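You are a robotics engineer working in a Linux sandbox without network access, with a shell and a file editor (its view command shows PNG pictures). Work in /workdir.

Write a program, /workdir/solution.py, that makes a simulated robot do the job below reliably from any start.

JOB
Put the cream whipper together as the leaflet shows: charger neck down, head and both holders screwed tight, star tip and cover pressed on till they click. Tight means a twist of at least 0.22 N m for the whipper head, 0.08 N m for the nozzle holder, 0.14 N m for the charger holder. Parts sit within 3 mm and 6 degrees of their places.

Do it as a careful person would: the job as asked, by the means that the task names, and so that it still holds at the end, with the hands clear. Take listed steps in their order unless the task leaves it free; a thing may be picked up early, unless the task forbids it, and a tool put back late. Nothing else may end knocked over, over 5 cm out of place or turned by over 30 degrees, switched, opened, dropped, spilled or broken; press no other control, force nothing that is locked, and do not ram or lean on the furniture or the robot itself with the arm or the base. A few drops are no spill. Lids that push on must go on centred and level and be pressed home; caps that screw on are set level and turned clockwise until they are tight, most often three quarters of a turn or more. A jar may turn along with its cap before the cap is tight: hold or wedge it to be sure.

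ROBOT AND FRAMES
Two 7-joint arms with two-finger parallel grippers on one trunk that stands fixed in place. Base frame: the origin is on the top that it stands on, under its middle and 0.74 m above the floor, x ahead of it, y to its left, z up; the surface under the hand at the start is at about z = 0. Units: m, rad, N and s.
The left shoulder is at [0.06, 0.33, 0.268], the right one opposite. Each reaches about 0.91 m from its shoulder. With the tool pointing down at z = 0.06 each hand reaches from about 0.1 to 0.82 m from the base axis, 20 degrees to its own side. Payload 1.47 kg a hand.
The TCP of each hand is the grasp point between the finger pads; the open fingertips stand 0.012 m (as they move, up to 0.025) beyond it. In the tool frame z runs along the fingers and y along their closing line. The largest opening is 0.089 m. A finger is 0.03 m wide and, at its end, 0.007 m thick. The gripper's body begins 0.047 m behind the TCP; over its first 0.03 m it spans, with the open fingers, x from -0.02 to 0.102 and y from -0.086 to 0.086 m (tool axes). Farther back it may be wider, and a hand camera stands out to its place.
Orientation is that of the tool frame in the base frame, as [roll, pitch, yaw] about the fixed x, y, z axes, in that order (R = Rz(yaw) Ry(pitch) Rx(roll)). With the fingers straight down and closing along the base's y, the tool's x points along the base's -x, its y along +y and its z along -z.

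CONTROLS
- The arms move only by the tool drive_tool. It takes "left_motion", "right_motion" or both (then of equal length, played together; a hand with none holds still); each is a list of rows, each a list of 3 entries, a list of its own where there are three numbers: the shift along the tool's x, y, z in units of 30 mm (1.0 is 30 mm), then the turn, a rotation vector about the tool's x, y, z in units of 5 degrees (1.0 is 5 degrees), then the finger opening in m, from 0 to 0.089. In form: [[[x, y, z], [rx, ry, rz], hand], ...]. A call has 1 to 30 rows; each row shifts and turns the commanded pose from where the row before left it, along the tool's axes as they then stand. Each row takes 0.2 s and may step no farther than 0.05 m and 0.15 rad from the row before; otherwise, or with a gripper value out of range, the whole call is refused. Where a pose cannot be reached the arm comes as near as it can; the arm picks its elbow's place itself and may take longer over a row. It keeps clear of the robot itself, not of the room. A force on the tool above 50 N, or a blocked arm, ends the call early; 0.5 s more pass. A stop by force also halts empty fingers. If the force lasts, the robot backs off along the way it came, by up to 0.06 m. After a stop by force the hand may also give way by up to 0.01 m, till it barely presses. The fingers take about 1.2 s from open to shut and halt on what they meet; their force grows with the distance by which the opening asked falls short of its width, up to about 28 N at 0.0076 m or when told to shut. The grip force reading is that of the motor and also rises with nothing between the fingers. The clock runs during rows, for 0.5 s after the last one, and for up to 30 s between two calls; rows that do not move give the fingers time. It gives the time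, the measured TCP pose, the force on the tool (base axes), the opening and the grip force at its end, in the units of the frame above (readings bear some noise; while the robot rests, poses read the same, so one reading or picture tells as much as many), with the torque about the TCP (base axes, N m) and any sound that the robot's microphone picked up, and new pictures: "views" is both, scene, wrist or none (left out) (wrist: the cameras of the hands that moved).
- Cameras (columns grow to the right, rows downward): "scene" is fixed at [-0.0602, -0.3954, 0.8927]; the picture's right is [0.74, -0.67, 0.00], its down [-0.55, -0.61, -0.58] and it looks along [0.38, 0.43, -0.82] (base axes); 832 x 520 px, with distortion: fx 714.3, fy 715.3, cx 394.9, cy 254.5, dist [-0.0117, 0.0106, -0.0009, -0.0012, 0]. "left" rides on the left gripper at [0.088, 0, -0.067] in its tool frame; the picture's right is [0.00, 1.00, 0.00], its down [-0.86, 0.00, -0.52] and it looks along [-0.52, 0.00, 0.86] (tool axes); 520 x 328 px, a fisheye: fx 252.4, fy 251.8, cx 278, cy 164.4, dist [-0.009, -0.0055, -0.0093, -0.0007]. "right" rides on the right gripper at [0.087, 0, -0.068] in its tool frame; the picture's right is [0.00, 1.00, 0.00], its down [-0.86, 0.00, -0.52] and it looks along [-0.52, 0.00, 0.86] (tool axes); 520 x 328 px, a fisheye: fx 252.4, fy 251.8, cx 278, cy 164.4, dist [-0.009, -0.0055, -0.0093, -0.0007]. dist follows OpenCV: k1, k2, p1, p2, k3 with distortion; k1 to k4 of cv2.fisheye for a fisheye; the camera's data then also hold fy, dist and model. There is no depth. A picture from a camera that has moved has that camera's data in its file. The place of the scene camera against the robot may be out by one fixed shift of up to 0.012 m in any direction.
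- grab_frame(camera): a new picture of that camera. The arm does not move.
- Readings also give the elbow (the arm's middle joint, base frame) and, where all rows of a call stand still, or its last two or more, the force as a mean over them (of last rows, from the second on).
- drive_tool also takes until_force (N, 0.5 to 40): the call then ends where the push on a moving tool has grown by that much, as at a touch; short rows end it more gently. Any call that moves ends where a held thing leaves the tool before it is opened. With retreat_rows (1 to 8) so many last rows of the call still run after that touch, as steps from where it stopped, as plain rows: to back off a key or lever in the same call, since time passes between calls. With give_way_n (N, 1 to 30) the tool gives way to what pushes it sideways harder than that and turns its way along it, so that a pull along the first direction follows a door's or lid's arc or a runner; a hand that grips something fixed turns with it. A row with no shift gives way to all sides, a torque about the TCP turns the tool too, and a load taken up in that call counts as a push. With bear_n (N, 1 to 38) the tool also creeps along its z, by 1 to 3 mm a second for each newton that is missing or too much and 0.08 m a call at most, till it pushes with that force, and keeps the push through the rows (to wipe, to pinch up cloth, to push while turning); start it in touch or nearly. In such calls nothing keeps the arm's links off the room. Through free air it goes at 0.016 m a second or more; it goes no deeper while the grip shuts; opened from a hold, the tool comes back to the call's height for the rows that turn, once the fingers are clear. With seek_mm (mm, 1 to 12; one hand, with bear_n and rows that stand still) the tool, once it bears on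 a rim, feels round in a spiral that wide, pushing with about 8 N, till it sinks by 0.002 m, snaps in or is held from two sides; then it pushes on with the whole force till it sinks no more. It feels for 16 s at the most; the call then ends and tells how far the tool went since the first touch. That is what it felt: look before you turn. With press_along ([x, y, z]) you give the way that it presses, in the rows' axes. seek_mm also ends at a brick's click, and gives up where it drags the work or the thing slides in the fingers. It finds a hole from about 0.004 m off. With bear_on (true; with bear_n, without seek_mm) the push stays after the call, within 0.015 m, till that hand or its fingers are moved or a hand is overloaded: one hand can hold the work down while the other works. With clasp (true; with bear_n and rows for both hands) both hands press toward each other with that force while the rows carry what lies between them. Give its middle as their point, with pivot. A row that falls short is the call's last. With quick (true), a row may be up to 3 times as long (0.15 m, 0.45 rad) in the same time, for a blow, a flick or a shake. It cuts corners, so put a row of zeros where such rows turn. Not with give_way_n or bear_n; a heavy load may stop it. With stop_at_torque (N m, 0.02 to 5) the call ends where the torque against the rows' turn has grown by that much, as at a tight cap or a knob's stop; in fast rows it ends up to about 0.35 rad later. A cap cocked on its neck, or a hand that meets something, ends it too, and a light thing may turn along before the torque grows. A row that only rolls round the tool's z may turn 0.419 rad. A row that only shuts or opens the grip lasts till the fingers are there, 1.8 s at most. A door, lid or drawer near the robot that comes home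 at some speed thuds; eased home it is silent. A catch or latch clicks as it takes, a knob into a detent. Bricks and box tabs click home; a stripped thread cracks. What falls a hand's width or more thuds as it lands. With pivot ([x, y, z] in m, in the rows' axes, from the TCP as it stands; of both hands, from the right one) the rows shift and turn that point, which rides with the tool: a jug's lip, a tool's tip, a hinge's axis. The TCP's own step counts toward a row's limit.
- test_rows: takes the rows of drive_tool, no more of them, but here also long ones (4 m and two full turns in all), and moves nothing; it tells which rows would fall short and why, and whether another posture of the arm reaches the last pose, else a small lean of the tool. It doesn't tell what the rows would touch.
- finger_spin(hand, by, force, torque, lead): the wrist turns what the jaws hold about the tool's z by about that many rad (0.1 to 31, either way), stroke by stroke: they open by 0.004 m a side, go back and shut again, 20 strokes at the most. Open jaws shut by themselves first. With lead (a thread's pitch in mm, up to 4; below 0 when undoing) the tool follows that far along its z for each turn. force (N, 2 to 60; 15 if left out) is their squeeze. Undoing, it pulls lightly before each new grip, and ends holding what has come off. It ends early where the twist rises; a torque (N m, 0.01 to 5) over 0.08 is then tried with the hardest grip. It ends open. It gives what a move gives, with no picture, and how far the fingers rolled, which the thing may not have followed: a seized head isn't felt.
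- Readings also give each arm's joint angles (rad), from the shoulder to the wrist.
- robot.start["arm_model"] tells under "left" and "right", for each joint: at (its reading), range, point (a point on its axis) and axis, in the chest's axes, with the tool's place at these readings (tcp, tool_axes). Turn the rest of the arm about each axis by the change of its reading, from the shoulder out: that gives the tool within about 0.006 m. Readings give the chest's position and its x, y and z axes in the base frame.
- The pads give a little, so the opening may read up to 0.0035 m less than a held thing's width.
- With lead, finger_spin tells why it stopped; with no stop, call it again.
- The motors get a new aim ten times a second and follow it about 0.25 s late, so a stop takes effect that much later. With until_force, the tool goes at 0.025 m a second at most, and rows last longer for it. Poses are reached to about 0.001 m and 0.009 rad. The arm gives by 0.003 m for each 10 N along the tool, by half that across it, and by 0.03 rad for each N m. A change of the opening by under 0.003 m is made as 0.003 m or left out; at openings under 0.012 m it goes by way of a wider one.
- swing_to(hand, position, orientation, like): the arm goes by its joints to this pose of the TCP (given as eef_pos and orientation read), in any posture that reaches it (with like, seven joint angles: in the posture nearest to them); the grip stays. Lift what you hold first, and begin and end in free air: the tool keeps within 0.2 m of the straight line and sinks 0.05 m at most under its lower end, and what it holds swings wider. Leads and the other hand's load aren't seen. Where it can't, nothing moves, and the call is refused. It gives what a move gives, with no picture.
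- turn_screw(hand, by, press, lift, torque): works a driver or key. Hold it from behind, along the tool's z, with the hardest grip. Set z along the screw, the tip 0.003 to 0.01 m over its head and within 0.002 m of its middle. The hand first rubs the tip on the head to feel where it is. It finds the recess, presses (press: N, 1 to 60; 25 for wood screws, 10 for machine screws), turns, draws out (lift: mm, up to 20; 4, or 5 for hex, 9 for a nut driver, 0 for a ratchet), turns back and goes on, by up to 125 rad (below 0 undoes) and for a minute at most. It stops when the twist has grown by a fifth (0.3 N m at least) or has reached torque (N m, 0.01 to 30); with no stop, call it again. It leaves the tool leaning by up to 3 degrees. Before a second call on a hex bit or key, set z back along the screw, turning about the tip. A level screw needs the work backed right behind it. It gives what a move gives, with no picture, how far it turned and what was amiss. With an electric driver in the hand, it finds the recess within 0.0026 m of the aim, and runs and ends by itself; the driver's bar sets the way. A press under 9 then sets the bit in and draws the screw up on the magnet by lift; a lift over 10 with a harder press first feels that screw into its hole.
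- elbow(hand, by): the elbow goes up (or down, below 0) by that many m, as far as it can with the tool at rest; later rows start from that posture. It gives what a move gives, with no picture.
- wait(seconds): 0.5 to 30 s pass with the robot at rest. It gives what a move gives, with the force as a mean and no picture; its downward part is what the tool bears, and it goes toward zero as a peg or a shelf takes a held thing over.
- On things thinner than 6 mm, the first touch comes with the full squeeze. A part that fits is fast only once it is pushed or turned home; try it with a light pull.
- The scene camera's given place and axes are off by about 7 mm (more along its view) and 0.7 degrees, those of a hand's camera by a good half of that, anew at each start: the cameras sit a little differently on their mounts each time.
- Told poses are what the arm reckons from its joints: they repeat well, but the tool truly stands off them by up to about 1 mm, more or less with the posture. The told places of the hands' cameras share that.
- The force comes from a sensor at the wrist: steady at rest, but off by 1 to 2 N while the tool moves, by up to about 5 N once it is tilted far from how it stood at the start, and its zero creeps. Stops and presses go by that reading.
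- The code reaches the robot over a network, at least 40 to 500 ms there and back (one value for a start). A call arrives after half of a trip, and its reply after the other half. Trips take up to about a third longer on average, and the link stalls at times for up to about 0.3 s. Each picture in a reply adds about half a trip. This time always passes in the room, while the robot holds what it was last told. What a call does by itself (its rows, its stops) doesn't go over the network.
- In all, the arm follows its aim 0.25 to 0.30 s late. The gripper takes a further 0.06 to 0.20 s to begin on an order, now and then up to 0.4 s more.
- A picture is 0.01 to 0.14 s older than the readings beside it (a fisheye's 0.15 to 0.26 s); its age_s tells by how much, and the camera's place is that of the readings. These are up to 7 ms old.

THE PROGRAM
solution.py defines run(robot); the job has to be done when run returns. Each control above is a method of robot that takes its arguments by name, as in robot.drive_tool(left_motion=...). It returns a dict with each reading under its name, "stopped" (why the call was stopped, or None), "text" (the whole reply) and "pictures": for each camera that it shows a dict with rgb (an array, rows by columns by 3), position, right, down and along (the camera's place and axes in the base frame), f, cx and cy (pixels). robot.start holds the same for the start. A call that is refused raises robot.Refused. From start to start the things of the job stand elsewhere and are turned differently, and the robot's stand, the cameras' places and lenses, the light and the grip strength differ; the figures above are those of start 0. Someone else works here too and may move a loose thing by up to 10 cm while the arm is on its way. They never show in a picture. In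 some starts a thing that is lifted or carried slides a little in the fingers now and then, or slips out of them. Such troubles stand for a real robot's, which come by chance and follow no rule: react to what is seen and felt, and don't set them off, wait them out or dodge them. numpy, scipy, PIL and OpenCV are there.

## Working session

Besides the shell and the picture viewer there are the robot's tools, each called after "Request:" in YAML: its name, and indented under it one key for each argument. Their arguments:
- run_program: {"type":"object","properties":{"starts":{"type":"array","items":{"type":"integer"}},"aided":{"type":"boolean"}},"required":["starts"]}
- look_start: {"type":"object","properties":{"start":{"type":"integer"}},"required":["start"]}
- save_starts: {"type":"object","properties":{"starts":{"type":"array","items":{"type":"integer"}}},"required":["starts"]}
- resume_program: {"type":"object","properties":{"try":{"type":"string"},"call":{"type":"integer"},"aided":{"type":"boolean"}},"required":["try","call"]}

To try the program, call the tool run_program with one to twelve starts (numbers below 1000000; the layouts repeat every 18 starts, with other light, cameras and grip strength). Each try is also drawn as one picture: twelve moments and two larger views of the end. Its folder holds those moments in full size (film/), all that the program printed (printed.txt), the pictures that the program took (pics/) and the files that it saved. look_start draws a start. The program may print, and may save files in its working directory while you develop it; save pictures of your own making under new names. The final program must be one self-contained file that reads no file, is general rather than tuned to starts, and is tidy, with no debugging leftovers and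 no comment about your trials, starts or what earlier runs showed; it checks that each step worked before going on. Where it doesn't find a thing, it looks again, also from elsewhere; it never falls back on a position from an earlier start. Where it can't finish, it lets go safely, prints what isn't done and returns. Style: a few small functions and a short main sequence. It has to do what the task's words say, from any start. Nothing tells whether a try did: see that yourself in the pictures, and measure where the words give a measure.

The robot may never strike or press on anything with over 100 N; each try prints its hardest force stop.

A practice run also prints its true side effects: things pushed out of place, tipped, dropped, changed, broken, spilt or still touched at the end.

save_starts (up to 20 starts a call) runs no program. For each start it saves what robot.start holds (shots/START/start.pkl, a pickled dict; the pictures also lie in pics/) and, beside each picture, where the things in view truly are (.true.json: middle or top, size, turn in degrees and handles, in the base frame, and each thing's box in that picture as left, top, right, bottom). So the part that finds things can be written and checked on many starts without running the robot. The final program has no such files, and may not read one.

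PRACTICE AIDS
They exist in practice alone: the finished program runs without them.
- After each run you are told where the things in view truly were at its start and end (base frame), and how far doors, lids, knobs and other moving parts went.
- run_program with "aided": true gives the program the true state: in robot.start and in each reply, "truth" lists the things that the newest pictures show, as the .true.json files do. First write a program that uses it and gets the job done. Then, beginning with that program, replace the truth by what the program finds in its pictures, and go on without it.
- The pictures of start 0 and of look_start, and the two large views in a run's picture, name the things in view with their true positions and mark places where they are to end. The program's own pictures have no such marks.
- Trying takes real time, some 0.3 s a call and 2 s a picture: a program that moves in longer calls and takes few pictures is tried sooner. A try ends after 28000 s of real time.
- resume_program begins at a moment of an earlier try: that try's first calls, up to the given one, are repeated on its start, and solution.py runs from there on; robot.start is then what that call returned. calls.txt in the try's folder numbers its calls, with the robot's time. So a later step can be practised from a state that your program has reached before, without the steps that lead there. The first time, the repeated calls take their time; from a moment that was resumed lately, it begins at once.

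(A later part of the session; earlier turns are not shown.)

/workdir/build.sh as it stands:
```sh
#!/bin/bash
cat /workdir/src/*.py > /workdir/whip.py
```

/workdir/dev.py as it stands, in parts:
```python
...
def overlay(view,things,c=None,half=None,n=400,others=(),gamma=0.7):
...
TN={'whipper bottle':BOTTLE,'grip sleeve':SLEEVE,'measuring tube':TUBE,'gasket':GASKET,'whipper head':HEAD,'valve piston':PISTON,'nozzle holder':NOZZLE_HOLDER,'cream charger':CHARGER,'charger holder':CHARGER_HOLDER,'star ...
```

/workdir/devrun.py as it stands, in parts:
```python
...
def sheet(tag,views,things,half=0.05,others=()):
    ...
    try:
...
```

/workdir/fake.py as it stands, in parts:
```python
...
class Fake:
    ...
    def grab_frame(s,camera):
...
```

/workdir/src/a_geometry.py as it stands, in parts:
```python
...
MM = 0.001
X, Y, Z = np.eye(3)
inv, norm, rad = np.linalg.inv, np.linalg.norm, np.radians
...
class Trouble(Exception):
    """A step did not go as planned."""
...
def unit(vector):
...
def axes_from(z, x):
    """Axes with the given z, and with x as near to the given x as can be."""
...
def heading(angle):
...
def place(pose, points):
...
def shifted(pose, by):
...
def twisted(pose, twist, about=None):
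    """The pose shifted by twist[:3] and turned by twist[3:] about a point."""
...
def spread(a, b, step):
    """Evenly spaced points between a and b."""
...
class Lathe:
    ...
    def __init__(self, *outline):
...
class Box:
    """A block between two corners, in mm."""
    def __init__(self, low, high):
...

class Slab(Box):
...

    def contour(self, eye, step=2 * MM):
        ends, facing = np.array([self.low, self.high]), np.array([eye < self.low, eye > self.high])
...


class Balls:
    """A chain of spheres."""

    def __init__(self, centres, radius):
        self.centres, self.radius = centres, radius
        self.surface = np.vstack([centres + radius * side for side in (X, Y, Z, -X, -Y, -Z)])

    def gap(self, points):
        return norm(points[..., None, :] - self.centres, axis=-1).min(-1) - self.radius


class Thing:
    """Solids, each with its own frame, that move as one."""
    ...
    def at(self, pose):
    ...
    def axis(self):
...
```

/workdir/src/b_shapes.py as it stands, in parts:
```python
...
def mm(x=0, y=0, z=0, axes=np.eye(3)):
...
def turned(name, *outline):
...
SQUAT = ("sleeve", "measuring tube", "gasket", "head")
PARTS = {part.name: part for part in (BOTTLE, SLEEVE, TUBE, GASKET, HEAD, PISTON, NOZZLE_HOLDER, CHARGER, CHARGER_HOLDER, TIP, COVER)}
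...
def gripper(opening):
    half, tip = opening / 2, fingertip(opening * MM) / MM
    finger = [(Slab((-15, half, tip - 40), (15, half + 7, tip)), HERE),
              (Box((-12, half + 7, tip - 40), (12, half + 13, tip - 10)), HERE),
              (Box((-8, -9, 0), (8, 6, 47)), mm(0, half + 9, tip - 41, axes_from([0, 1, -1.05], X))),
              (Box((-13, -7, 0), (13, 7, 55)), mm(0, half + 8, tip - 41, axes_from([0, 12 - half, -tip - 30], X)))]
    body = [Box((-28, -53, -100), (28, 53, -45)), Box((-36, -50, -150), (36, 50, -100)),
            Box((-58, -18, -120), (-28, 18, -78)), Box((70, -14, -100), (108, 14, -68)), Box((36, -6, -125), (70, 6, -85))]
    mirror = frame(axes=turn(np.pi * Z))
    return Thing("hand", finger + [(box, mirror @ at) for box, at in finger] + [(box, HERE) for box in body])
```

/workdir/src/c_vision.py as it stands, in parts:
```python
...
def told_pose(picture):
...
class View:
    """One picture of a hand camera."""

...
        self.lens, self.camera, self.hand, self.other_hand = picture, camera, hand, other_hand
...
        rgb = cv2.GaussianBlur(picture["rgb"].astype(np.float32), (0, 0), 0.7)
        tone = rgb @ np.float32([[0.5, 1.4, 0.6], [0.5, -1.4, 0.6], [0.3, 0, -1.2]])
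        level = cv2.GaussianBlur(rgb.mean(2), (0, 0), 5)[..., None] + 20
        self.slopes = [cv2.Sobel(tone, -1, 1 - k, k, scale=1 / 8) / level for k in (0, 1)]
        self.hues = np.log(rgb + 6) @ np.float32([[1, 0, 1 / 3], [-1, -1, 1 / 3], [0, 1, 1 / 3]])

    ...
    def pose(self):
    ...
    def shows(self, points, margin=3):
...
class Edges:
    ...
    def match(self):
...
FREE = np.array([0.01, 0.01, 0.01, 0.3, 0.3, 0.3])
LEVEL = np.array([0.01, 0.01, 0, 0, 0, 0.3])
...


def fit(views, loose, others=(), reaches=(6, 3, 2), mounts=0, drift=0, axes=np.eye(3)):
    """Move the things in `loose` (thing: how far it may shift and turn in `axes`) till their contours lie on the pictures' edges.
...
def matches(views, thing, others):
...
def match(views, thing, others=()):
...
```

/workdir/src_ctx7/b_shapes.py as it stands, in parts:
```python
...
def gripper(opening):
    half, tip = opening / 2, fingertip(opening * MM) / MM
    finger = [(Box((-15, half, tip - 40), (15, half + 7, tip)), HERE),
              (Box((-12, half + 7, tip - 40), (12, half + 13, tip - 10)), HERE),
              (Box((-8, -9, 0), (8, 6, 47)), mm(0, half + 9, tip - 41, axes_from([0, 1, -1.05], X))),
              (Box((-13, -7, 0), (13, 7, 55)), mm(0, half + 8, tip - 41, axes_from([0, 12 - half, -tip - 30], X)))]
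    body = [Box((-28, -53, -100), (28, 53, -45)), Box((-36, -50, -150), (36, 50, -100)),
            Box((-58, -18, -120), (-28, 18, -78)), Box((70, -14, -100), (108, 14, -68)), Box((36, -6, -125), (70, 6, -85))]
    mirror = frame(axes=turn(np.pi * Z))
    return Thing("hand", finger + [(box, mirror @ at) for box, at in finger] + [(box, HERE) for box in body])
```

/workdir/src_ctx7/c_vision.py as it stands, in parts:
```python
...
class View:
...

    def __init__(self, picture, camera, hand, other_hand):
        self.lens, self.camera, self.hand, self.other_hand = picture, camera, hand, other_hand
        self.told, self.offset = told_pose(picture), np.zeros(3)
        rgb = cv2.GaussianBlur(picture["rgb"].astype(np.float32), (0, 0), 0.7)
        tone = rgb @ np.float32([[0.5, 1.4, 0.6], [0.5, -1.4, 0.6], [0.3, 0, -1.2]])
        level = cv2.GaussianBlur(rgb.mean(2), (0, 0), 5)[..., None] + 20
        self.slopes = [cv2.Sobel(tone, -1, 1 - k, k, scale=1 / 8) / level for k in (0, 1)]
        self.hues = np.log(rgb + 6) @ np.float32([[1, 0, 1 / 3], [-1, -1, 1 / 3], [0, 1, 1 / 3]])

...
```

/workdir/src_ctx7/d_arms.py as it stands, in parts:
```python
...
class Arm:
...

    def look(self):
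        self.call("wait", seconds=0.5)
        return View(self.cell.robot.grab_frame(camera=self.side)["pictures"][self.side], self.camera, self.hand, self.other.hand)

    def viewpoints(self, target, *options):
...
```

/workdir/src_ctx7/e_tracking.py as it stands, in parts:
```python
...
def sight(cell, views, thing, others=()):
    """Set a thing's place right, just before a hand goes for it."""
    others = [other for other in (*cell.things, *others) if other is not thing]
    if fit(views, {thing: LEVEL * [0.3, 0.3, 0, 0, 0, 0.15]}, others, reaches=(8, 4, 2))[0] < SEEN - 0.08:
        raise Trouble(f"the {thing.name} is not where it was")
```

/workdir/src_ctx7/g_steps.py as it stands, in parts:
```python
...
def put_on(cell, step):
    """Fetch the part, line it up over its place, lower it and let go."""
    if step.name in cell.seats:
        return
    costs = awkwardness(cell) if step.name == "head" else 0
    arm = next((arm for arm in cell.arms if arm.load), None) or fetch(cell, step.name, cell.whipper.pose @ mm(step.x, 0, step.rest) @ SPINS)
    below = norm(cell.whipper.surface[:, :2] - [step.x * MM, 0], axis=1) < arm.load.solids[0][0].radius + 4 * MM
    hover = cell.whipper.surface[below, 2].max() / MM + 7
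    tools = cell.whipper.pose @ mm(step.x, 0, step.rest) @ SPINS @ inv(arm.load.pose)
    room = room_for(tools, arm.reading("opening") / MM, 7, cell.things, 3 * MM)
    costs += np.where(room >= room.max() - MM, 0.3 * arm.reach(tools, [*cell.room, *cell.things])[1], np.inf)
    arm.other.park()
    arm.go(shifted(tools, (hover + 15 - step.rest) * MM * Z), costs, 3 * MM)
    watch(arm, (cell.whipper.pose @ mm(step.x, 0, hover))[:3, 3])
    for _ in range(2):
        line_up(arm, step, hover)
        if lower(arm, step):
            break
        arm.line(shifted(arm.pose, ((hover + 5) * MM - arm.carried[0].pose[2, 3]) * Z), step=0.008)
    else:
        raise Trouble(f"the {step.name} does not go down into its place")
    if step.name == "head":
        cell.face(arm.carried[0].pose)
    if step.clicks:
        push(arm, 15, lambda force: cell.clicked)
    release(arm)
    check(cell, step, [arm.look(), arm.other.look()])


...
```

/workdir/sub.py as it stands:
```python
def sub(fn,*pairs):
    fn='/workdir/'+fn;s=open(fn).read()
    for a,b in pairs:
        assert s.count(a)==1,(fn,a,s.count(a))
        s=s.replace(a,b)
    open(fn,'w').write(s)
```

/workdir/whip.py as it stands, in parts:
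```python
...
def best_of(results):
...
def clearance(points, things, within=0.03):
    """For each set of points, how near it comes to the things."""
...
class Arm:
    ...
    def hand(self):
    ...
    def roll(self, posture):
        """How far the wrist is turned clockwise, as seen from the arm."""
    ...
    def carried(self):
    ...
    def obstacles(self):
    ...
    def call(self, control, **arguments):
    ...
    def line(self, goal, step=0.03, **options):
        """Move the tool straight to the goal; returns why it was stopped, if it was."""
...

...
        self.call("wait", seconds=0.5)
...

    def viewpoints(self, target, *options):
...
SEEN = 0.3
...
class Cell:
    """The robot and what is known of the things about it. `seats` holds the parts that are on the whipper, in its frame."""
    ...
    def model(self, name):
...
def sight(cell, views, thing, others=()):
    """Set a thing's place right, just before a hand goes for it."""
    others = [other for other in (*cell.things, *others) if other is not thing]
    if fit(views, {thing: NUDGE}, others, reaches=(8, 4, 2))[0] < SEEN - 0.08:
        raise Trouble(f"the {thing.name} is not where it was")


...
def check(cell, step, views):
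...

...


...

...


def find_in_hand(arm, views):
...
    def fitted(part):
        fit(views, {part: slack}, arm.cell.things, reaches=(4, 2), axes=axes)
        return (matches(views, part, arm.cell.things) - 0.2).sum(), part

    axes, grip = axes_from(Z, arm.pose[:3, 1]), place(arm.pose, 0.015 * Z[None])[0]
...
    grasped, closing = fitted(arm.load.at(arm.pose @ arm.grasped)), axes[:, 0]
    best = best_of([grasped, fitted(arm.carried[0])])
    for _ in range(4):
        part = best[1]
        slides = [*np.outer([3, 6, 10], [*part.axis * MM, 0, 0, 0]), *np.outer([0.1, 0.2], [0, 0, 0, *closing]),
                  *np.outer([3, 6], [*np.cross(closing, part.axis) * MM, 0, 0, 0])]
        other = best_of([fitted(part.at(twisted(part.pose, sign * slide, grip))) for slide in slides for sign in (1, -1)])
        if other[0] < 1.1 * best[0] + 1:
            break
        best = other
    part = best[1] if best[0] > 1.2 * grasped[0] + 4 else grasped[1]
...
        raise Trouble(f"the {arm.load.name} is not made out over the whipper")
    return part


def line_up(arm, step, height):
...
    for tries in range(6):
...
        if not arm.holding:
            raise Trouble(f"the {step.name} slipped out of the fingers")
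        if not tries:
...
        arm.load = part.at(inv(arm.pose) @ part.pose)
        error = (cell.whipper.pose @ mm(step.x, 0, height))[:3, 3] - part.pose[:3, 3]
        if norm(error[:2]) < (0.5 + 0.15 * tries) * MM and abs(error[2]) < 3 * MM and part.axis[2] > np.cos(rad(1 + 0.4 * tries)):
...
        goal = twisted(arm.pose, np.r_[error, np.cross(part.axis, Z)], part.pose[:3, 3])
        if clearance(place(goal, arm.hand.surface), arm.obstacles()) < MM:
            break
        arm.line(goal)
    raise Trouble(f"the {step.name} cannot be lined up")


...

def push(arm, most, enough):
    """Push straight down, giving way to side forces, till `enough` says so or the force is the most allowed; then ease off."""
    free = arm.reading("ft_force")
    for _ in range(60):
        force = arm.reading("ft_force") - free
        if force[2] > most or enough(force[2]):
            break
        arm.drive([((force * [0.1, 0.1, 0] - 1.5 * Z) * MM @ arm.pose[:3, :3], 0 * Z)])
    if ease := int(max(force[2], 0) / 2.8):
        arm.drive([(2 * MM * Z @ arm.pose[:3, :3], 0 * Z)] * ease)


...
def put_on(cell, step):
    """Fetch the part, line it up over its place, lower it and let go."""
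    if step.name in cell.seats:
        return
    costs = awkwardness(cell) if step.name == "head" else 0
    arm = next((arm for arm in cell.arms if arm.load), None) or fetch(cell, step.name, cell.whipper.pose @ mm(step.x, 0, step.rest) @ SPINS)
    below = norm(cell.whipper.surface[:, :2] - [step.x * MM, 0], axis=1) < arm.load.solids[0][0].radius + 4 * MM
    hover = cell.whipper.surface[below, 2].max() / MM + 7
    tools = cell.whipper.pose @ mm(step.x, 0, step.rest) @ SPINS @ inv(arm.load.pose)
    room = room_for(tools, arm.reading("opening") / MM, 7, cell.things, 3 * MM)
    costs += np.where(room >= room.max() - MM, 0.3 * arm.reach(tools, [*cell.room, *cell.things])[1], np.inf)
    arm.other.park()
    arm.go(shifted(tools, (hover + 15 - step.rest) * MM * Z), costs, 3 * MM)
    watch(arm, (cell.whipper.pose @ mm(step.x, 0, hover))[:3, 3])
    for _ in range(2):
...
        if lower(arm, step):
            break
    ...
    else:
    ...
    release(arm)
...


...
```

```bash
cd /workdir; cat > /tmp/e2.py <<'EOF'
import sys; sys.path.insert(0,'/workdir')
from sub import sub
sub('src/a_geometry.py',
 ('''class Balls:
''','''class Slab(Box):
    """A block whose whole outline shows."""

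    def contour(self, eye, step=2 * MM):
        ends, facing = np.array([self.low, self.high]), np.array([eye < self.low, eye > self.high])
        edges = [[ends[np.roll([end, j, i], k), range(3)] for end in (0, 1)]
                 for k, i, j in itertools.product(range(3), (0, 1), (0, 1)) if facing[i, k - 1] != facing[j, k - 2]]
        lines = [spread(a, b, step)[1:-1] for a, b in edges]
        return np.vstack(lines), np.vstack([np.tile(unit(b - a), (len(line), 1)) for (a, b), line in zip(edges, lines)])


class Balls:
'''))
sub('src/b_shapes.py',("finger = [(Box((-15, half, tip - 40)","finger = [(Slab((-15, half, tip - 40)"))
s=open('src/g_steps.py').read()
a=s.index('def find_in_hand');b=s.index('def push(')
s=s[:a]+'''def register(arm, views):
    """Set the other hand's picture right by this hand's fingers, which it shows, and find the whipper in both pictures."""
    side, fingers = views[1], Thing("fingers", arm.hand.solids[:8:4], arm.pose)
    fit([side], {fingers: 0 * FREE}, [*arm.carried, arm.cell.whipper], reaches=(8, 4, 2), drift=2 * MM)
    ray = unit(arm.carried[0].centre - side.eye)
    side.offset -= ray * (side.offset @ ray)
    sight(arm.cell, views, arm.cell.whipper, arm.carried)


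def gauge(arm, views):
    """Set right how far the whipper is from the other hand's camera, which only this hand's picture tells."""
    def fitted(along):
        shift, pair = along * MM * unit((whipper.centre - views[1].eye) * [1, 1, 0]), [copy.copy(view) for view in views]
        thing, pair[1].offset = whipper.at(shifted(whipper.pose, shift)), views[1].offset + shift
        fit(pair, {thing: NUDGE}, arm.carried, reaches=(3, 2), drift=[0.1 * MM, 0.5 * MM])
        own, side = [(matches([view], thing, arm.carried) - 0.2).sum() for view in pair]
        return own + 0.5 * side - 0.05 * along ** 2, thing.pose, pair[1].offset

    whipper = arm.cell.whipper
    _, whipper.pose, views[1].offset = best_of(map(fitted, range(-6, 7, 2)))


def find_in_hand(arm, views):
    """The load where the pictures show it. It counts as sitting the way it was grasped, unless it has clearly slid or turned."""
    def fitted(part):
        fit(views, {part: slack}, arm.cell.things, reaches=(4, 2), axes=axes)
        return (matches(views, part, arm.cell.things) - 0.2).sum(), part

    axes, grip = axes_from(Z, arm.pose[:3, 1]), place(arm.pose, 0.015 * Z[None])[0]
    slack = FREE * ([0.3, 0.3, 0.3, 0.15, 0.1, 0.3] if arm.load.name in SQUAT else [0.05, 0.07, 0.1, 0.005, 0.005, 0])
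    grasped, closing = fitted(arm.load.at(arm.pose @ arm.grasped)), axes[:, 0]
    best = best_of([grasped, fitted(arm.carried[0])])
    for _ in range(4):
        part = best[1]
        slides = [*np.outer([3, 6, 10], [*part.axis * MM, 0, 0, 0]), *np.outer([0.1, 0.2], [0, 0, 0, *closing]),
                  *np.outer([3, 6], [*np.cross(closing, part.axis) * MM, 0, 0, 0])]
        other = best_of([fitted(part.at(twisted(part.pose, sign * slide, grip))) for slide in slides for sign in (1, -1)])
        if other[0] < 1.1 * best[0] + 1:
            break
        best = other
    part = best[1] if best[0] > 1.2 * grasped[0] + 4 else grasped[1]
    loose = {part: slack, arm.cell.whipper: NUDGE}
    if min(fit(views, loose, arm.cell.furniture, reaches=(3, 2), drift=[0.3 * MM, 0.5 * MM], axes=axes)) < SEEN - 0.12:
        raise Trouble(f"the {arm.load.name} is not made out over the whipper")
    return part


def line_up(arm, step, height):
    """Bring the load upright over its place, with its lower end at that height. Returns by how much the other camera is off."""
    cell, offset = arm.cell, None
    for tries in range(6):
        views = [arm.look(), arm.other.look(offset)]
        if not arm.holding:
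            raise Trouble(f"the {step.name} slipped out of the fingers")
        if not tries:
            register(arm, views)
        gauge(arm, views)
        part, offset = find_in_hand(arm, views), views[1].offset
        arm.load = part.at(inv(arm.pose) @ part.pose)
        error = (cell.whipper.pose @ mm(step.x, 0, height))[:3, 3] - part.pose[:3, 3]
        if norm(error[:2]) < (0.5 + 0.15 * tries) * MM and abs(error[2]) < 3 * MM and part.axis[2] > np.cos(rad(1 + 0.4 * tries)):
            return offset
        goal = twisted(arm.pose, np.r_[error, np.cross(part.axis, Z)], part.pose[:3, 3])
        if clearance(place(goal, arm.hand.surface), arm.obstacles()) < MM:
            break
        arm.line(goal)
    raise Trouble(f"the {step.name} cannot be lined up")


def lower(arm, step):
    """Lower the load into its place, dabbing round about if it may have landed on a rim. Returns whether it went down."""
    def above():
        return (arm.carried[0].pose[2, 3] - arm.cell.whipper.pose[2, 3]) / MM - step.rest

    def dab(aside):
        if depths:
            arm.line(shifted(arm.pose, max(max(depths) + 1.5 - above(), 2.5) * MM * Z))
            arm.line(shifted(start, aside * MM + (arm.pose - start)[2, 3] * Z))
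        for _ in range(2):
            arm.line(shifted(arm.pose, -(above() + 2) * MM * Z), step=1.5 * MM, until_force=3)
            if above() < 4.5:
                break
        return above()

    start, depths = arm.pose, []
    asides = [0 * Z, *1.4 * heading(rad([0, 180, 90, 270])), *2.6 * heading(rad([45, 225, 135, 315, 0, 180, 90, 270]))]
    for aside in asides:
        depths.append(dab(aside))
        if min(depths) < (1.3 if step.name in ("nozzle holder", "star tip") else 4.5) or min(depths) < min(max(depths) - 1.5, 4.5):
            break
    return min(depths) < 4.5 and (depths[-1] < min(depths) + 0.7 or dab(asides[np.argmin(depths)]) < 4.5)


'''+s[b:]
open('src/g_steps.py','w').write(s)
sub('src/c_vision.py',
 ("LEVEL = np.array([0.01, 0.01, 0, 0, 0, 0.3])\n","LEVEL = np.array([0.01, 0.01, 0, 0, 0, 0.3])\nNUDGE = np.array([0.003, 0.003, 0, 0, 0, 0.045])\n"),
 ("    def __init__(self, picture, camera, hand, other_hand):","    def __init__(self, picture, camera, hand, other_hand, offset=0):"),
 ("self.told, self.offset = told_pose(picture), np.zeros(3)","self.told, self.offset = told_pose(picture), np.zeros(3) + offset"))
sub('src/e_tracking.py',("{thing: LEVEL * [0.3, 0.3, 0, 0, 0, 0.15]}","{thing: NUDGE}"))
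sub('src/d_arms.py',
 ("""    def look(self):
        self.call("wait", seconds=0.5)
        return View(self.cell.robot.grab_frame(camera=self.side)["pictures"][self.side], self.camera, self.hand, self.other.hand)
""","""    def look(self, offset=0):
        self.call("wait", seconds=0.5)
        picture = self.cell.robot.grab_frame(camera=self.side)["pictures"][self.side]
        return View(picture, self.camera, self.hand, self.other.hand, offset)
"""))
sub('src/g_steps.py',("cell, offset = arm.cell, None","cell, offset = arm.cell, 0"),
 ("        line_up(arm, step, hover)\n","        offset = line_up(arm, step, hover)\n"),
 ("check(cell, step, [arm.look(), arm.other.look()])","check(cell, step, [arm.look(), arm.other.look(offset)])"))
EOF
python /tmp/e2.py; ./build.sh
cat > t22.py <<'EOF'
# offline test of the in-hand fit on dumps
import sys,glob,types,pickle
from dev import *
import whip as W
from multiprocessing import Pool
cv2.setNumThreads(1)
NT={v.name:k for k,v in TN.items()}
def load(f,g):
    d=pickle.load(open(f,'rb'));hs=[gripper(o).at(p) for _,_,p,o in d['views']]
    V=[View(l,c,hs[k],hs[1-k]) for k,(l,c,_,_) in enumerate(d['views'])]
    cell=types.SimpleNamespace(seats=d['seats'],furniture=[]);w=Cell.model(cell,'bottle').at(d['whipper']);cell.whipper=w;cell.things=[w]
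    n,p=d['load'];g=d.get('grasped',g);arm=types.SimpleNamespace(cell=cell,pose=d['pose'],load=PARTS[n].at(g),grasped=g,hand=hs[0]);arm.carried=[arm.load.at(arm.pose@g)]
    return V,arm,d
def e(part,T,name):
    return (place(part.pose,PARTS[name].middle[None])[0]-T[NT[name]]['centre'])*1e3
BELOW={'nozzle holder':'piston','star tip':'nozzle holder','cover':'star tip','charger holder':'charger'}
def rel(p,arm,d):
    n=p.name;w=arm.cell.whipper;b=BELOW.get(n)
    return e(p,d['truth'],n)-(e(PARTS[b].at(w.pose@d['seats'][b]),d['truth'],b) if b else e(w,d['truth'],'bottle'))
def one(a):
    f,g=a;out=f[5:-4]
    for k,sl in enumerate(SL):
        V,arm,d=load(f,g);n=arm.load.name;t0=time.process_time()
        if k==0: out+=f" {n[:9]:9} prior{np.round(e(arm.carried[0],d['truth'],n),1)}"
        else:
            P=arm.carried[0];ax=np.cross(arm.pose[:3,1],P.axis);P.pose=twisted(P.pose,np.r_[sl[0]*MM*P.axis+sl[1]*MM*ax,sl[2]*arm.pose[:3,1]],P.centre);arm.grasped=inv(arm.pose)@P.pose
        try: W.register(arm,V);W.gauge(arm,V);p=W.find_in_hand(arm,V)
        except Trouble: out+=' TROUBLE';continue
        r=rel(p,arm,d)
        out+=f" |{norm(r[:2]):4.1f} z{r[2]:4.1f} t{np.degrees(np.arccos(p.axis[2].clip(-1,1))):.0f}"+(f"/{d['truth'][NT[n]]['tilt']} m{match(V,p,[arm.cell.whipper]):.2f} {time.process_time()-t0:.0f}s" if k==0 else '')
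    return out
SL=[(0,0,0),(6,0,0),(0,5,0),(0,0,0.2)][:int(sys.argv[2]) if sys.argv[2:] and sys.argv[2].isdigit() else 1]
def jobs(pat):
    out=[];last=None
    for f in sorted(glob.glob(pat)):
        d=pickle.load(open(f,'rb'));n=int(f[-8:-4]);key=(f[:-10],d['load'][0])
        if key!=last or (key[1]=='star tip' and n==1050): g=d['load'][1];cnt=0
        last=key;cnt+=1
        if cnt<=2 and (key[1] not in SQUAT or cnt==1): out.append((f,g))
    return out
if __name__=='__main__':
    with Pool(2) as p: print(*p.map(one,jobs(sys.argv[1])),sep='\n')
EOF
time python t22.py 'runs/046*/lu*.pkl' 4
```

```text
046_start0/lu0093 sleeve    prior[-0.2  0.8  3. ] | 0.6 z 1.0 t1/1 m0.67 1s | 0.6 z 1.1 t1 | 0.6 z 1.1 t1 | 0.6 z 1.1 t1
046_start0/lu0144 measuring prior[1.5 0.3 0.1] | 0.5 z 0.7 t2/2 m0.56 1s | 0.5 z 0.7 t2 | 0.5 z 0.7 t2 | 0.5 z 0.7 t2
046_start0/lu0219 gasket    prior[ 2.2  0.6 -1.6] | 1.2 z 0.2 t1/1 m0.65 1s | 1.1 z 0.2 t1 | 1.1 z 0.3 t1 | 1.1 z 0.3 t1
046_start0/lu0306 head      prior[-0.8  1.   2.5] | 1.1 z 0.5 t0/0 m0.44 2s | 1.6 z 0.7 t1 | 1.1 z 0.5 t0 | 1.6 z 0.8 t1
046_start0/lu0475 piston    prior[-0.1  0.5  0.3] | 1.1 z 1.3 t0/1 m0.46 2s | 1.1 z 1.3 t0 | 1.1 z 1.3 t0 | 1.2 z 1.3 t0
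046_start0/lu0480 piston    prior[-0.6  0.2  0.6] | 1.0 z 1.7 t0/1 m0.42 2s | 1.5 z 1.9 t0 | 0.9 z 1.7 t0 | 1.1 z 1.6 t12
046_start0/lu0522 nozzle ho prior[ 1.2 -0.8  0.2] | 0.5 z 0.2 t0/0 m0.55 2s | 0.4 z 0.2 t0 | 0.4 z 0.2 t0 | 0.6 z 0.2 t0
046_start0/lu0527 nozzle ho prior[ 1.3 -0.6  0.8] | 0.5 z 0.7 t0/0 m0.50 2s | 0.5 z 0.7 t0 | 0.5 z 0.7 t0 | 0.4 z 0.7 t0
046_start0/lu0664 charger   prior[ 0.  -0.8 -0.3] | 0.8 z 0.1 t0/1 m0.58 2s | 0.8 z 0.1 t0 | 0.8 z 0.1 t0 | 2.0 z-0.2 t11
046_start0/lu0669 charger   prior[-0.  -0.4  0.6] | 0.4 z 0.9 t0/1 m0.57 2s | 0.4 z 0.9 t0 | 0.4 z 0.9 t0 | 1.1 z 0.8 t6
046_start0/lu0721 charger h prior[ 0.7  1.5 -1.2] | 1.0 z 0.6 t0/1 m0.72 2s | 1.0 z 0.6 t0 | 1.0 z 0.5 t0 | 3.2 z 0.2 t6
046_start0/lu0726 charger h prior[ 0.5  1.4 -1.3] | 0.7 z 0.1 t0/1 m0.71 2s | 1.0 z 0.2 t0 | 1.0 z 0.2 t0 | 2.8 z-0.3 t6
046_start0/lu0973 star tip  prior[ 0.4 -0.2 -1.2] | 1.4 z-1.4 t0/3 m0.33 2s | 0.3 z 0.2 t6 | 1.4 z-1.4 t0 | 1.4 z-1.4 t0
046_start0/lu0978 star tip  prior[ 1.  -0.6 -1.3] | 0.1 z-0.6 t12/14 m0.32 2s | 0.2 z-0.4 t17 | 0.3 z 0.2 t17 | 1.3 z 0.3 t23
046_start0/lu1050 star tip  prior[ 0.3  0.7 -2.2] | 0.4 z 0.6 t0/2 m0.48 2s | 0.4 z 0.6 t0 | 0.4 z 0.6 t0 | 0.5 z 0.1 t11
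046_start0/lu1055 star tip  prior[-0.   0.7 -2.8] | 0.1 z-0.4 t0/2 m0.40 2s | 0.0 z-0.3 t0 | 0.1 z-0.4 t0 | 0.9 z-0.4 t12
046_start0/lu1147 cover     prior[ 0.9 -0.9 -1.3] | 1.5 z-0.7 t0/1 m0.50 2s | 2.2 z 3.5 t0 | 1.6 z-0.7 t0 | 1.6 z-0.7 t0
046_start0/lu1152 cover     prior[ 1.1 -1.  -1.2] | 3.6 z-0.1 t6/5 m0.43 2s | 3.6 z-0.0 t6 | 3.6 z-0.0 t6 | 3.6 z-0.0 t6
046_start9/lu0101 sleeve    prior[ 2.   1.2 -0.7] | 0.2 z 0.4 t3/3 m0.80 1s | 0.2 z 0.4 t3 | 0.2 z 0.4 t3 | 0.2 z 0.5 t3
046_start9/lu0179 measuring prior[2.1 1.8 0.4] | 0.8 z 0.8 t1/1 m0.64 1s | 0.8 z 0.8 t1 | 0.8 z 0.8 t1 | 0.9 z 0.8 t1
046_start9/lu0269 gasket    prior[ 3.3  0.5 -2.8] | 0.2 z 0.5 t2/2 m0.62 1s | 7.7 z 4.2 t1 | 0.2 z 0.5 t2 | 0.2 z 0.5 t2
046_start9/lu0355 head      prior[-0.1  1.5  1.8] | 1.0 z 1.4 t0/0 m0.41 2s | 1.1 z 2.0 t0 | 1.0 z 0.2 t1 | 1.0 z 1.7 t0
046_start9/lu0493 piston    prior[-0.1  0.7 -0.4] | 1.1 z 0.9 t0/1 m0.52 2s | 0.9 z 0.8 t0 | 1.1 z 0.8 t0 | 0.9 z 0.9 t0
046_start9/lu0498 piston    prior[-0.4  1.1 -0. ] | 0.5 z 1.3 t0/1 m0.52 2s | 0.4 z 1.4 t0 | 0.9 z 1.2 t0 | 0.9 z 1.2 t0
046_start9/lu0555 nozzle ho prior[ 0.7 -1.1 -2.1] | 1.0 z-2.3 t6/0 m0.36 2s | 1.2 z-1.2 t0 | 1.5 z-1.3 t0 | 1.6 z-1.3 t0
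046_start9/lu0560 nozzle ho prior[ 0.5 -0.2 -1.4] | 0.9 z 0.1 t0/0 m0.42 2s | 0.7 z-2.8 t0 | 0.7 z-2.8 t0 | 0.7 z-2.8 t0
real	2m1.159s
user	3m16.179s
sys	0m0.696s
```

```bash
cd /workdir; cat > /tmp/e3.py <<'EOF'
import sys; sys.path.insert(0,'/workdir')
from sub import sub
s=open('src/g_steps.py').read()
a=s.index('def find_in_hand');b=s.index('def line_up(')
s=s[:a]+'''def find_in_hand(arm, views):
    """The load where the pictures show it. It counts as sitting the way it was grasped, unless it has clearly slid or turned."""
    def fitted(part, slack):
        fit(views, {part: slack}, arm.cell.things, reaches=(4, 2), axes=axes)
        return (matches(views, part, arm.cell.things) - 0.2).sum(), part

    axes, grip = axes_from(Z, arm.pose[:3, 1]), place(arm.pose, 0.015 * Z[None])[0]
    firm, slid = FREE * ([[0.3, 0.3, 0.3, 0.15, 0.1, 0.3]] * 2 if arm.load.name in SQUAT else
                         [[0.05, 0.07, 0.1, 0.005, 0.005, 0], [0.05, 0.2, 0.2, 0.15, 0.005, 0]])
    grasped, closing = fitted(arm.load.at(arm.pose @ arm.grasped), firm), axes[:, 0]
    best = best_of([grasped, fitted(arm.carried[0], slid)])
    for _ in range(4):
        part = best[1]
        slides = [*np.outer([3, 6, 10], [*part.axis * MM, 0, 0, 0]), *np.outer([0.1, 0.2, 0.35], [0, 0, 0, *closing]),
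                  *np.outer([3, 6], [*np.cross(closing, part.axis) * MM, 0, 0, 0])]
        other = best_of([fitted(part.at(twisted(part.pose, sign * slide, grip)), slid) for slide in slides for sign in (1, -1)])
        if other[0] < 1.05 * best[0] + 1:
            break
        best = other
    part = best[1] if best[0] > 1.2 * grasped[0] + 4 else grasped[1]
    loose = {part: firm, arm.cell.whipper: NUDGE}
    if min(fit(views, loose, arm.cell.furniture, reaches=(3, 2), drift=[0.3 * MM, 0.5 * MM], axes=axes)) < SEEN - 0.12:
        raise Trouble(f"the {arm.load.name} is not made out over the whipper")
    return part


'''+s[b:]
open('src/g_steps.py','w').write(s)
EOF
python /tmp/e3.py; ./build.sh; time python t22.py 'runs/046*/lu*.pkl' 4 | cut -c10-
```

```text
0/lu0093 sleeve    prior[-0.2  0.8  3. ] | 0.6 z 1.0 t1/1 m0.67 1s | 0.6 z 1.1 t1 | 0.6 z 1.1 t1 | 0.6 z 1.1 t1
0/lu0144 measuring prior[1.5 0.3 0.1] | 0.5 z 0.7 t2/2 m0.56 1s | 0.5 z 0.7 t2 | 0.5 z 0.7 t2 | 0.5 z 0.7 t2
0/lu0219 gasket    prior[ 2.2  0.6 -1.6] | 1.2 z 0.2 t1/1 m0.65 1s | 1.1 z 0.2 t1 | 1.1 z 0.3 t1 | 1.1 z 0.3 t1
0/lu0306 head      prior[-0.8  1.   2.5] | 1.1 z 0.5 t0/0 m0.44 3s | 1.6 z 0.7 t1 | 1.1 z 0.5 t0 | 1.6 z 0.8 t1
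0/lu0475 piston    prior[-0.1  0.5  0.3] | 1.1 z 1.3 t0/1 m0.46 2s | 1.2 z 1.3 t2 | 1.2 z 1.3 t2 | 1.3 z 1.3 t3
0/lu0480 piston    prior[-0.6  0.2  0.6] | 1.0 z 1.7 t0/1 m0.42 2s | 1.6 z 2.0 t1 | 1.3 z 1.8 t0 | 1.1 z 1.6 t12
0/lu0522 nozzle ho prior[ 1.2 -0.8  0.2] | 0.5 z 0.2 t0/0 m0.55 1s | 0.4 z 0.2 t1 | 0.4 z 0.2 t1 | 0.7 z 0.2 t1
0/lu0527 nozzle ho prior[ 1.3 -0.6  0.8] | 0.5 z 0.7 t0/0 m0.50 2s | 0.5 z 0.7 t0 | 0.6 z 0.6 t0 | 0.5 z 0.7 t0
0/lu0664 charger   prior[ 0.  -0.8 -0.3] | 0.8 z 0.1 t0/1 m0.58 2s | 0.8 z 0.1 t0 | 0.8 z 0.0 t0 | 0.7 z 0.1 t1
0/lu0669 charger   prior[-0.  -0.4  0.6] | 0.4 z 0.9 t0/1 m0.57 2s | 0.3 z 0.9 t1 | 0.3 z 0.9 t1 | 0.2 z 0.9 t1
0/lu0721 charger h prior[ 0.7  1.5 -1.2] | 1.0 z 0.6 t0/1 m0.72 2s | 1.1 z 0.6 t0 | 1.2 z 0.6 t1 | 1.1 z 0.6 t0
0/lu0726 charger h prior[ 0.5  1.4 -1.3] | 0.7 z 0.1 t0/1 m0.71 2s | 1.2 z 0.3 t0 | 1.0 z 0.2 t0 | 1.3 z 0.4 t1
0/lu0973 star tip  prior[ 0.4 -0.2 -1.2] | 1.4 z-1.4 t0/3 m0.33 2s | 1.3 z-1.6 t2 | 1.3 z-1.6 t2 | 0.4 z 0.2 t6
0/lu0978 star tip  prior[ 1.  -0.6 -1.3] | 0.1 z-0.6 t12/14 m0.32 2s | 0.3 z-0.3 t15 | 0.2 z 0.3 t15 | 0.6 z-1.6 t14
0/lu1050 star tip  prior[ 0.3  0.7 -2.2] | 0.4 z 0.6 t0/2 m0.48 2s | 0.4 z 0.6 t0 | 0.5 z 0.4 t2 | 0.5 z 0.3 t2
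0/lu1055 star tip  prior[-0.   0.7 -2.8] | 0.1 z-0.4 t0/2 m0.40 2s | 0.0 z-0.3 t0 | 0.2 z-0.6 t2 | 0.1 z-0.4 t1
0/lu1147 cover     prior[ 0.9 -0.9 -1.3] | 1.5 z-0.7 t0/1 m0.50 2s | 1.3 z-2.0 t1 | 1.3 z-1.8 t1 | 1.4 z-1.9 t2
0/lu1152 cover     prior[ 1.1 -1.  -1.2] | 3.6 z-0.1 t6/5 m0.43 2s | 3.6 z-0.2 t4 | 3.6 z-0.2 t4 | 3.6 z-0.2 t4
9/lu0101 sleeve    prior[ 2.   1.2 -0.7] | 0.2 z 0.4 t3/3 m0.80 1s | 0.2 z 0.4 t3 | 0.2 z 0.4 t3 | 0.2 z 0.5 t3
9/lu0179 measuring prior[2.1 1.8 0.4] | 0.8 z 0.8 t1/1 m0.64 1s | 0.8 z 0.8 t1 | 0.8 z 0.8 t1 | 0.9 z 0.8 t1
9/lu0269 gasket    prior[ 3.3  0.5 -2.8] | 0.2 z 0.5 t2/2 m0.62 2s | 7.7 z 4.2 t1 | 0.2 z 0.5 t2 | 0.2 z 0.5 t2
9/lu0355 head      prior[-0.1  1.5  1.8] | 1.0 z 1.4 t0/0 m0.41 2s | 1.1 z 2.0 t0 | 1.0 z 0.2 t1 | 1.0 z 1.7 t0
9/lu0493 piston    prior[-0.1  0.7 -0.4] | 1.1 z 0.9 t0/1 m0.52 2s | 1.0 z 0.8 t1 | 1.3 z 0.8 t2 | 1.3 z 0.8 t2
9/lu0498 piston    prior[-0.4  1.1 -0. ] | 0.5 z 1.3 t0/1 m0.52 2s | 0.5 z 1.3 t1 | 0.5 z 1.4 t1 | 0.6 z 1.3 t1
9/lu0555 nozzle ho prior[ 0.7 -1.1 -2.1] | 1.1 z-2.1 t4/0 m0.39 2s | 0.9 z-1.5 t2 | 1.6 z-0.9 t3 | 1.6 z-0.9 t3
9/lu0560 nozzle ho prior[ 0.5 -0.2 -1.4] | 0.9 z 0.1 t0/0 m0.42 2s | 0.8 z-3.0 t1 | 0.7 z-2.9 t1 | 0.8 z-2.9 t1
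real	1m53.968s
user	3m18.697s
sys	0m0.605s
```

```bash
cd /workdir; cat > t24.py <<'EOF'
from t22 import *
J=dict(jobs('runs/046*/lu*.pkl'));ims=[]
for key in sys.argv[1:]:
    f=next(x for x in J if key in x);V,arm,d=load(f,J[f]);n=arm.load.name;w=arm.cell.whipper;T=d['truth']
    print({k:(np.round(np.array(T[NT[k]]['centre'])*1e3),T[NT[k]]['tilt']) for k in('bottle','head','nozzle holder','star tip','charger holder',n)})
    W.register(arm,V);print(V[1].offset*1e3,w.pose[:3,3]*1e3);W.gauge(arm,V);print(V[1].offset*1e3,w.pose[:3,3]*1e3);p=W.find_in_hand(arm,V)
    print({k:e(PARTS[k].at(w.pose@d['seats'][k]),T,k) for k in('head','nozzle holder','star tip','charger holder')},e(p,T,n))
    ims+=[overlay(v,[p,w],p.centre-0.03*Z,0.06,500) for v in V]
geo.sheet(ims,2,'v/a.jpg')
EOF
python t24.py 0/lu1147 0/lu1152
```

```text
{'bottle': (array([307., -68.,  59.]), 0), 'head': (array([305., -78., 135.]), 0), 'nozzle holder': (array([324., -71., 173.]), 0), 'star tip': (array([324., -71., 202.]), 0), 'charger holder': (array([292., -65., 182.]), 0), 'cover': (array([323., -70., 258.]), 1)}
[ 0.44  0.34 -1.44] [305.31 -67.1    0.  ]
[ 1.53  0.61 -1.63] [306.44 -66.81   0.  ]
{'head': array([0.31, 1.3 , 0.7 ]), 'nozzle holder': array([0.28, 0.87, 0.  ]), 'star tip': array([0.27, 0.87, 0.  ]), 'charger holder': array([0.9 , 0.43, 0.  ])} [ 1.15 -0.34 -0.66]
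{'bottle': (array([307., -68.,  59.]), 0), 'head': (array([305., -78., 135.]), 0), 'nozzle holder': (array([324., -71., 173.]), 0), 'star tip': (array([324., -71., 202.]), 0), 'charger holder': (array([292., -65., 182.]), 0), 'cover': (array([311., -69., 238.]), 5)}
[ 0.87  0.47 -1.6 ] [305.73 -66.94   0.  ]
[ 1.35  0.6  -1.58] [306.19 -66.94   0.  ]
{'head': array([-0.49,  1.37,  0.7 ]), 'nozzle holder': array([-0.57,  1.1 ,  0.  ]), 'star tip': array([-0.58,  1.1 ,  0.  ]), 'charger holder': array([-0.  ,  0.39,  0.  ])} [ 2.54 -0.68 -0.07]
```

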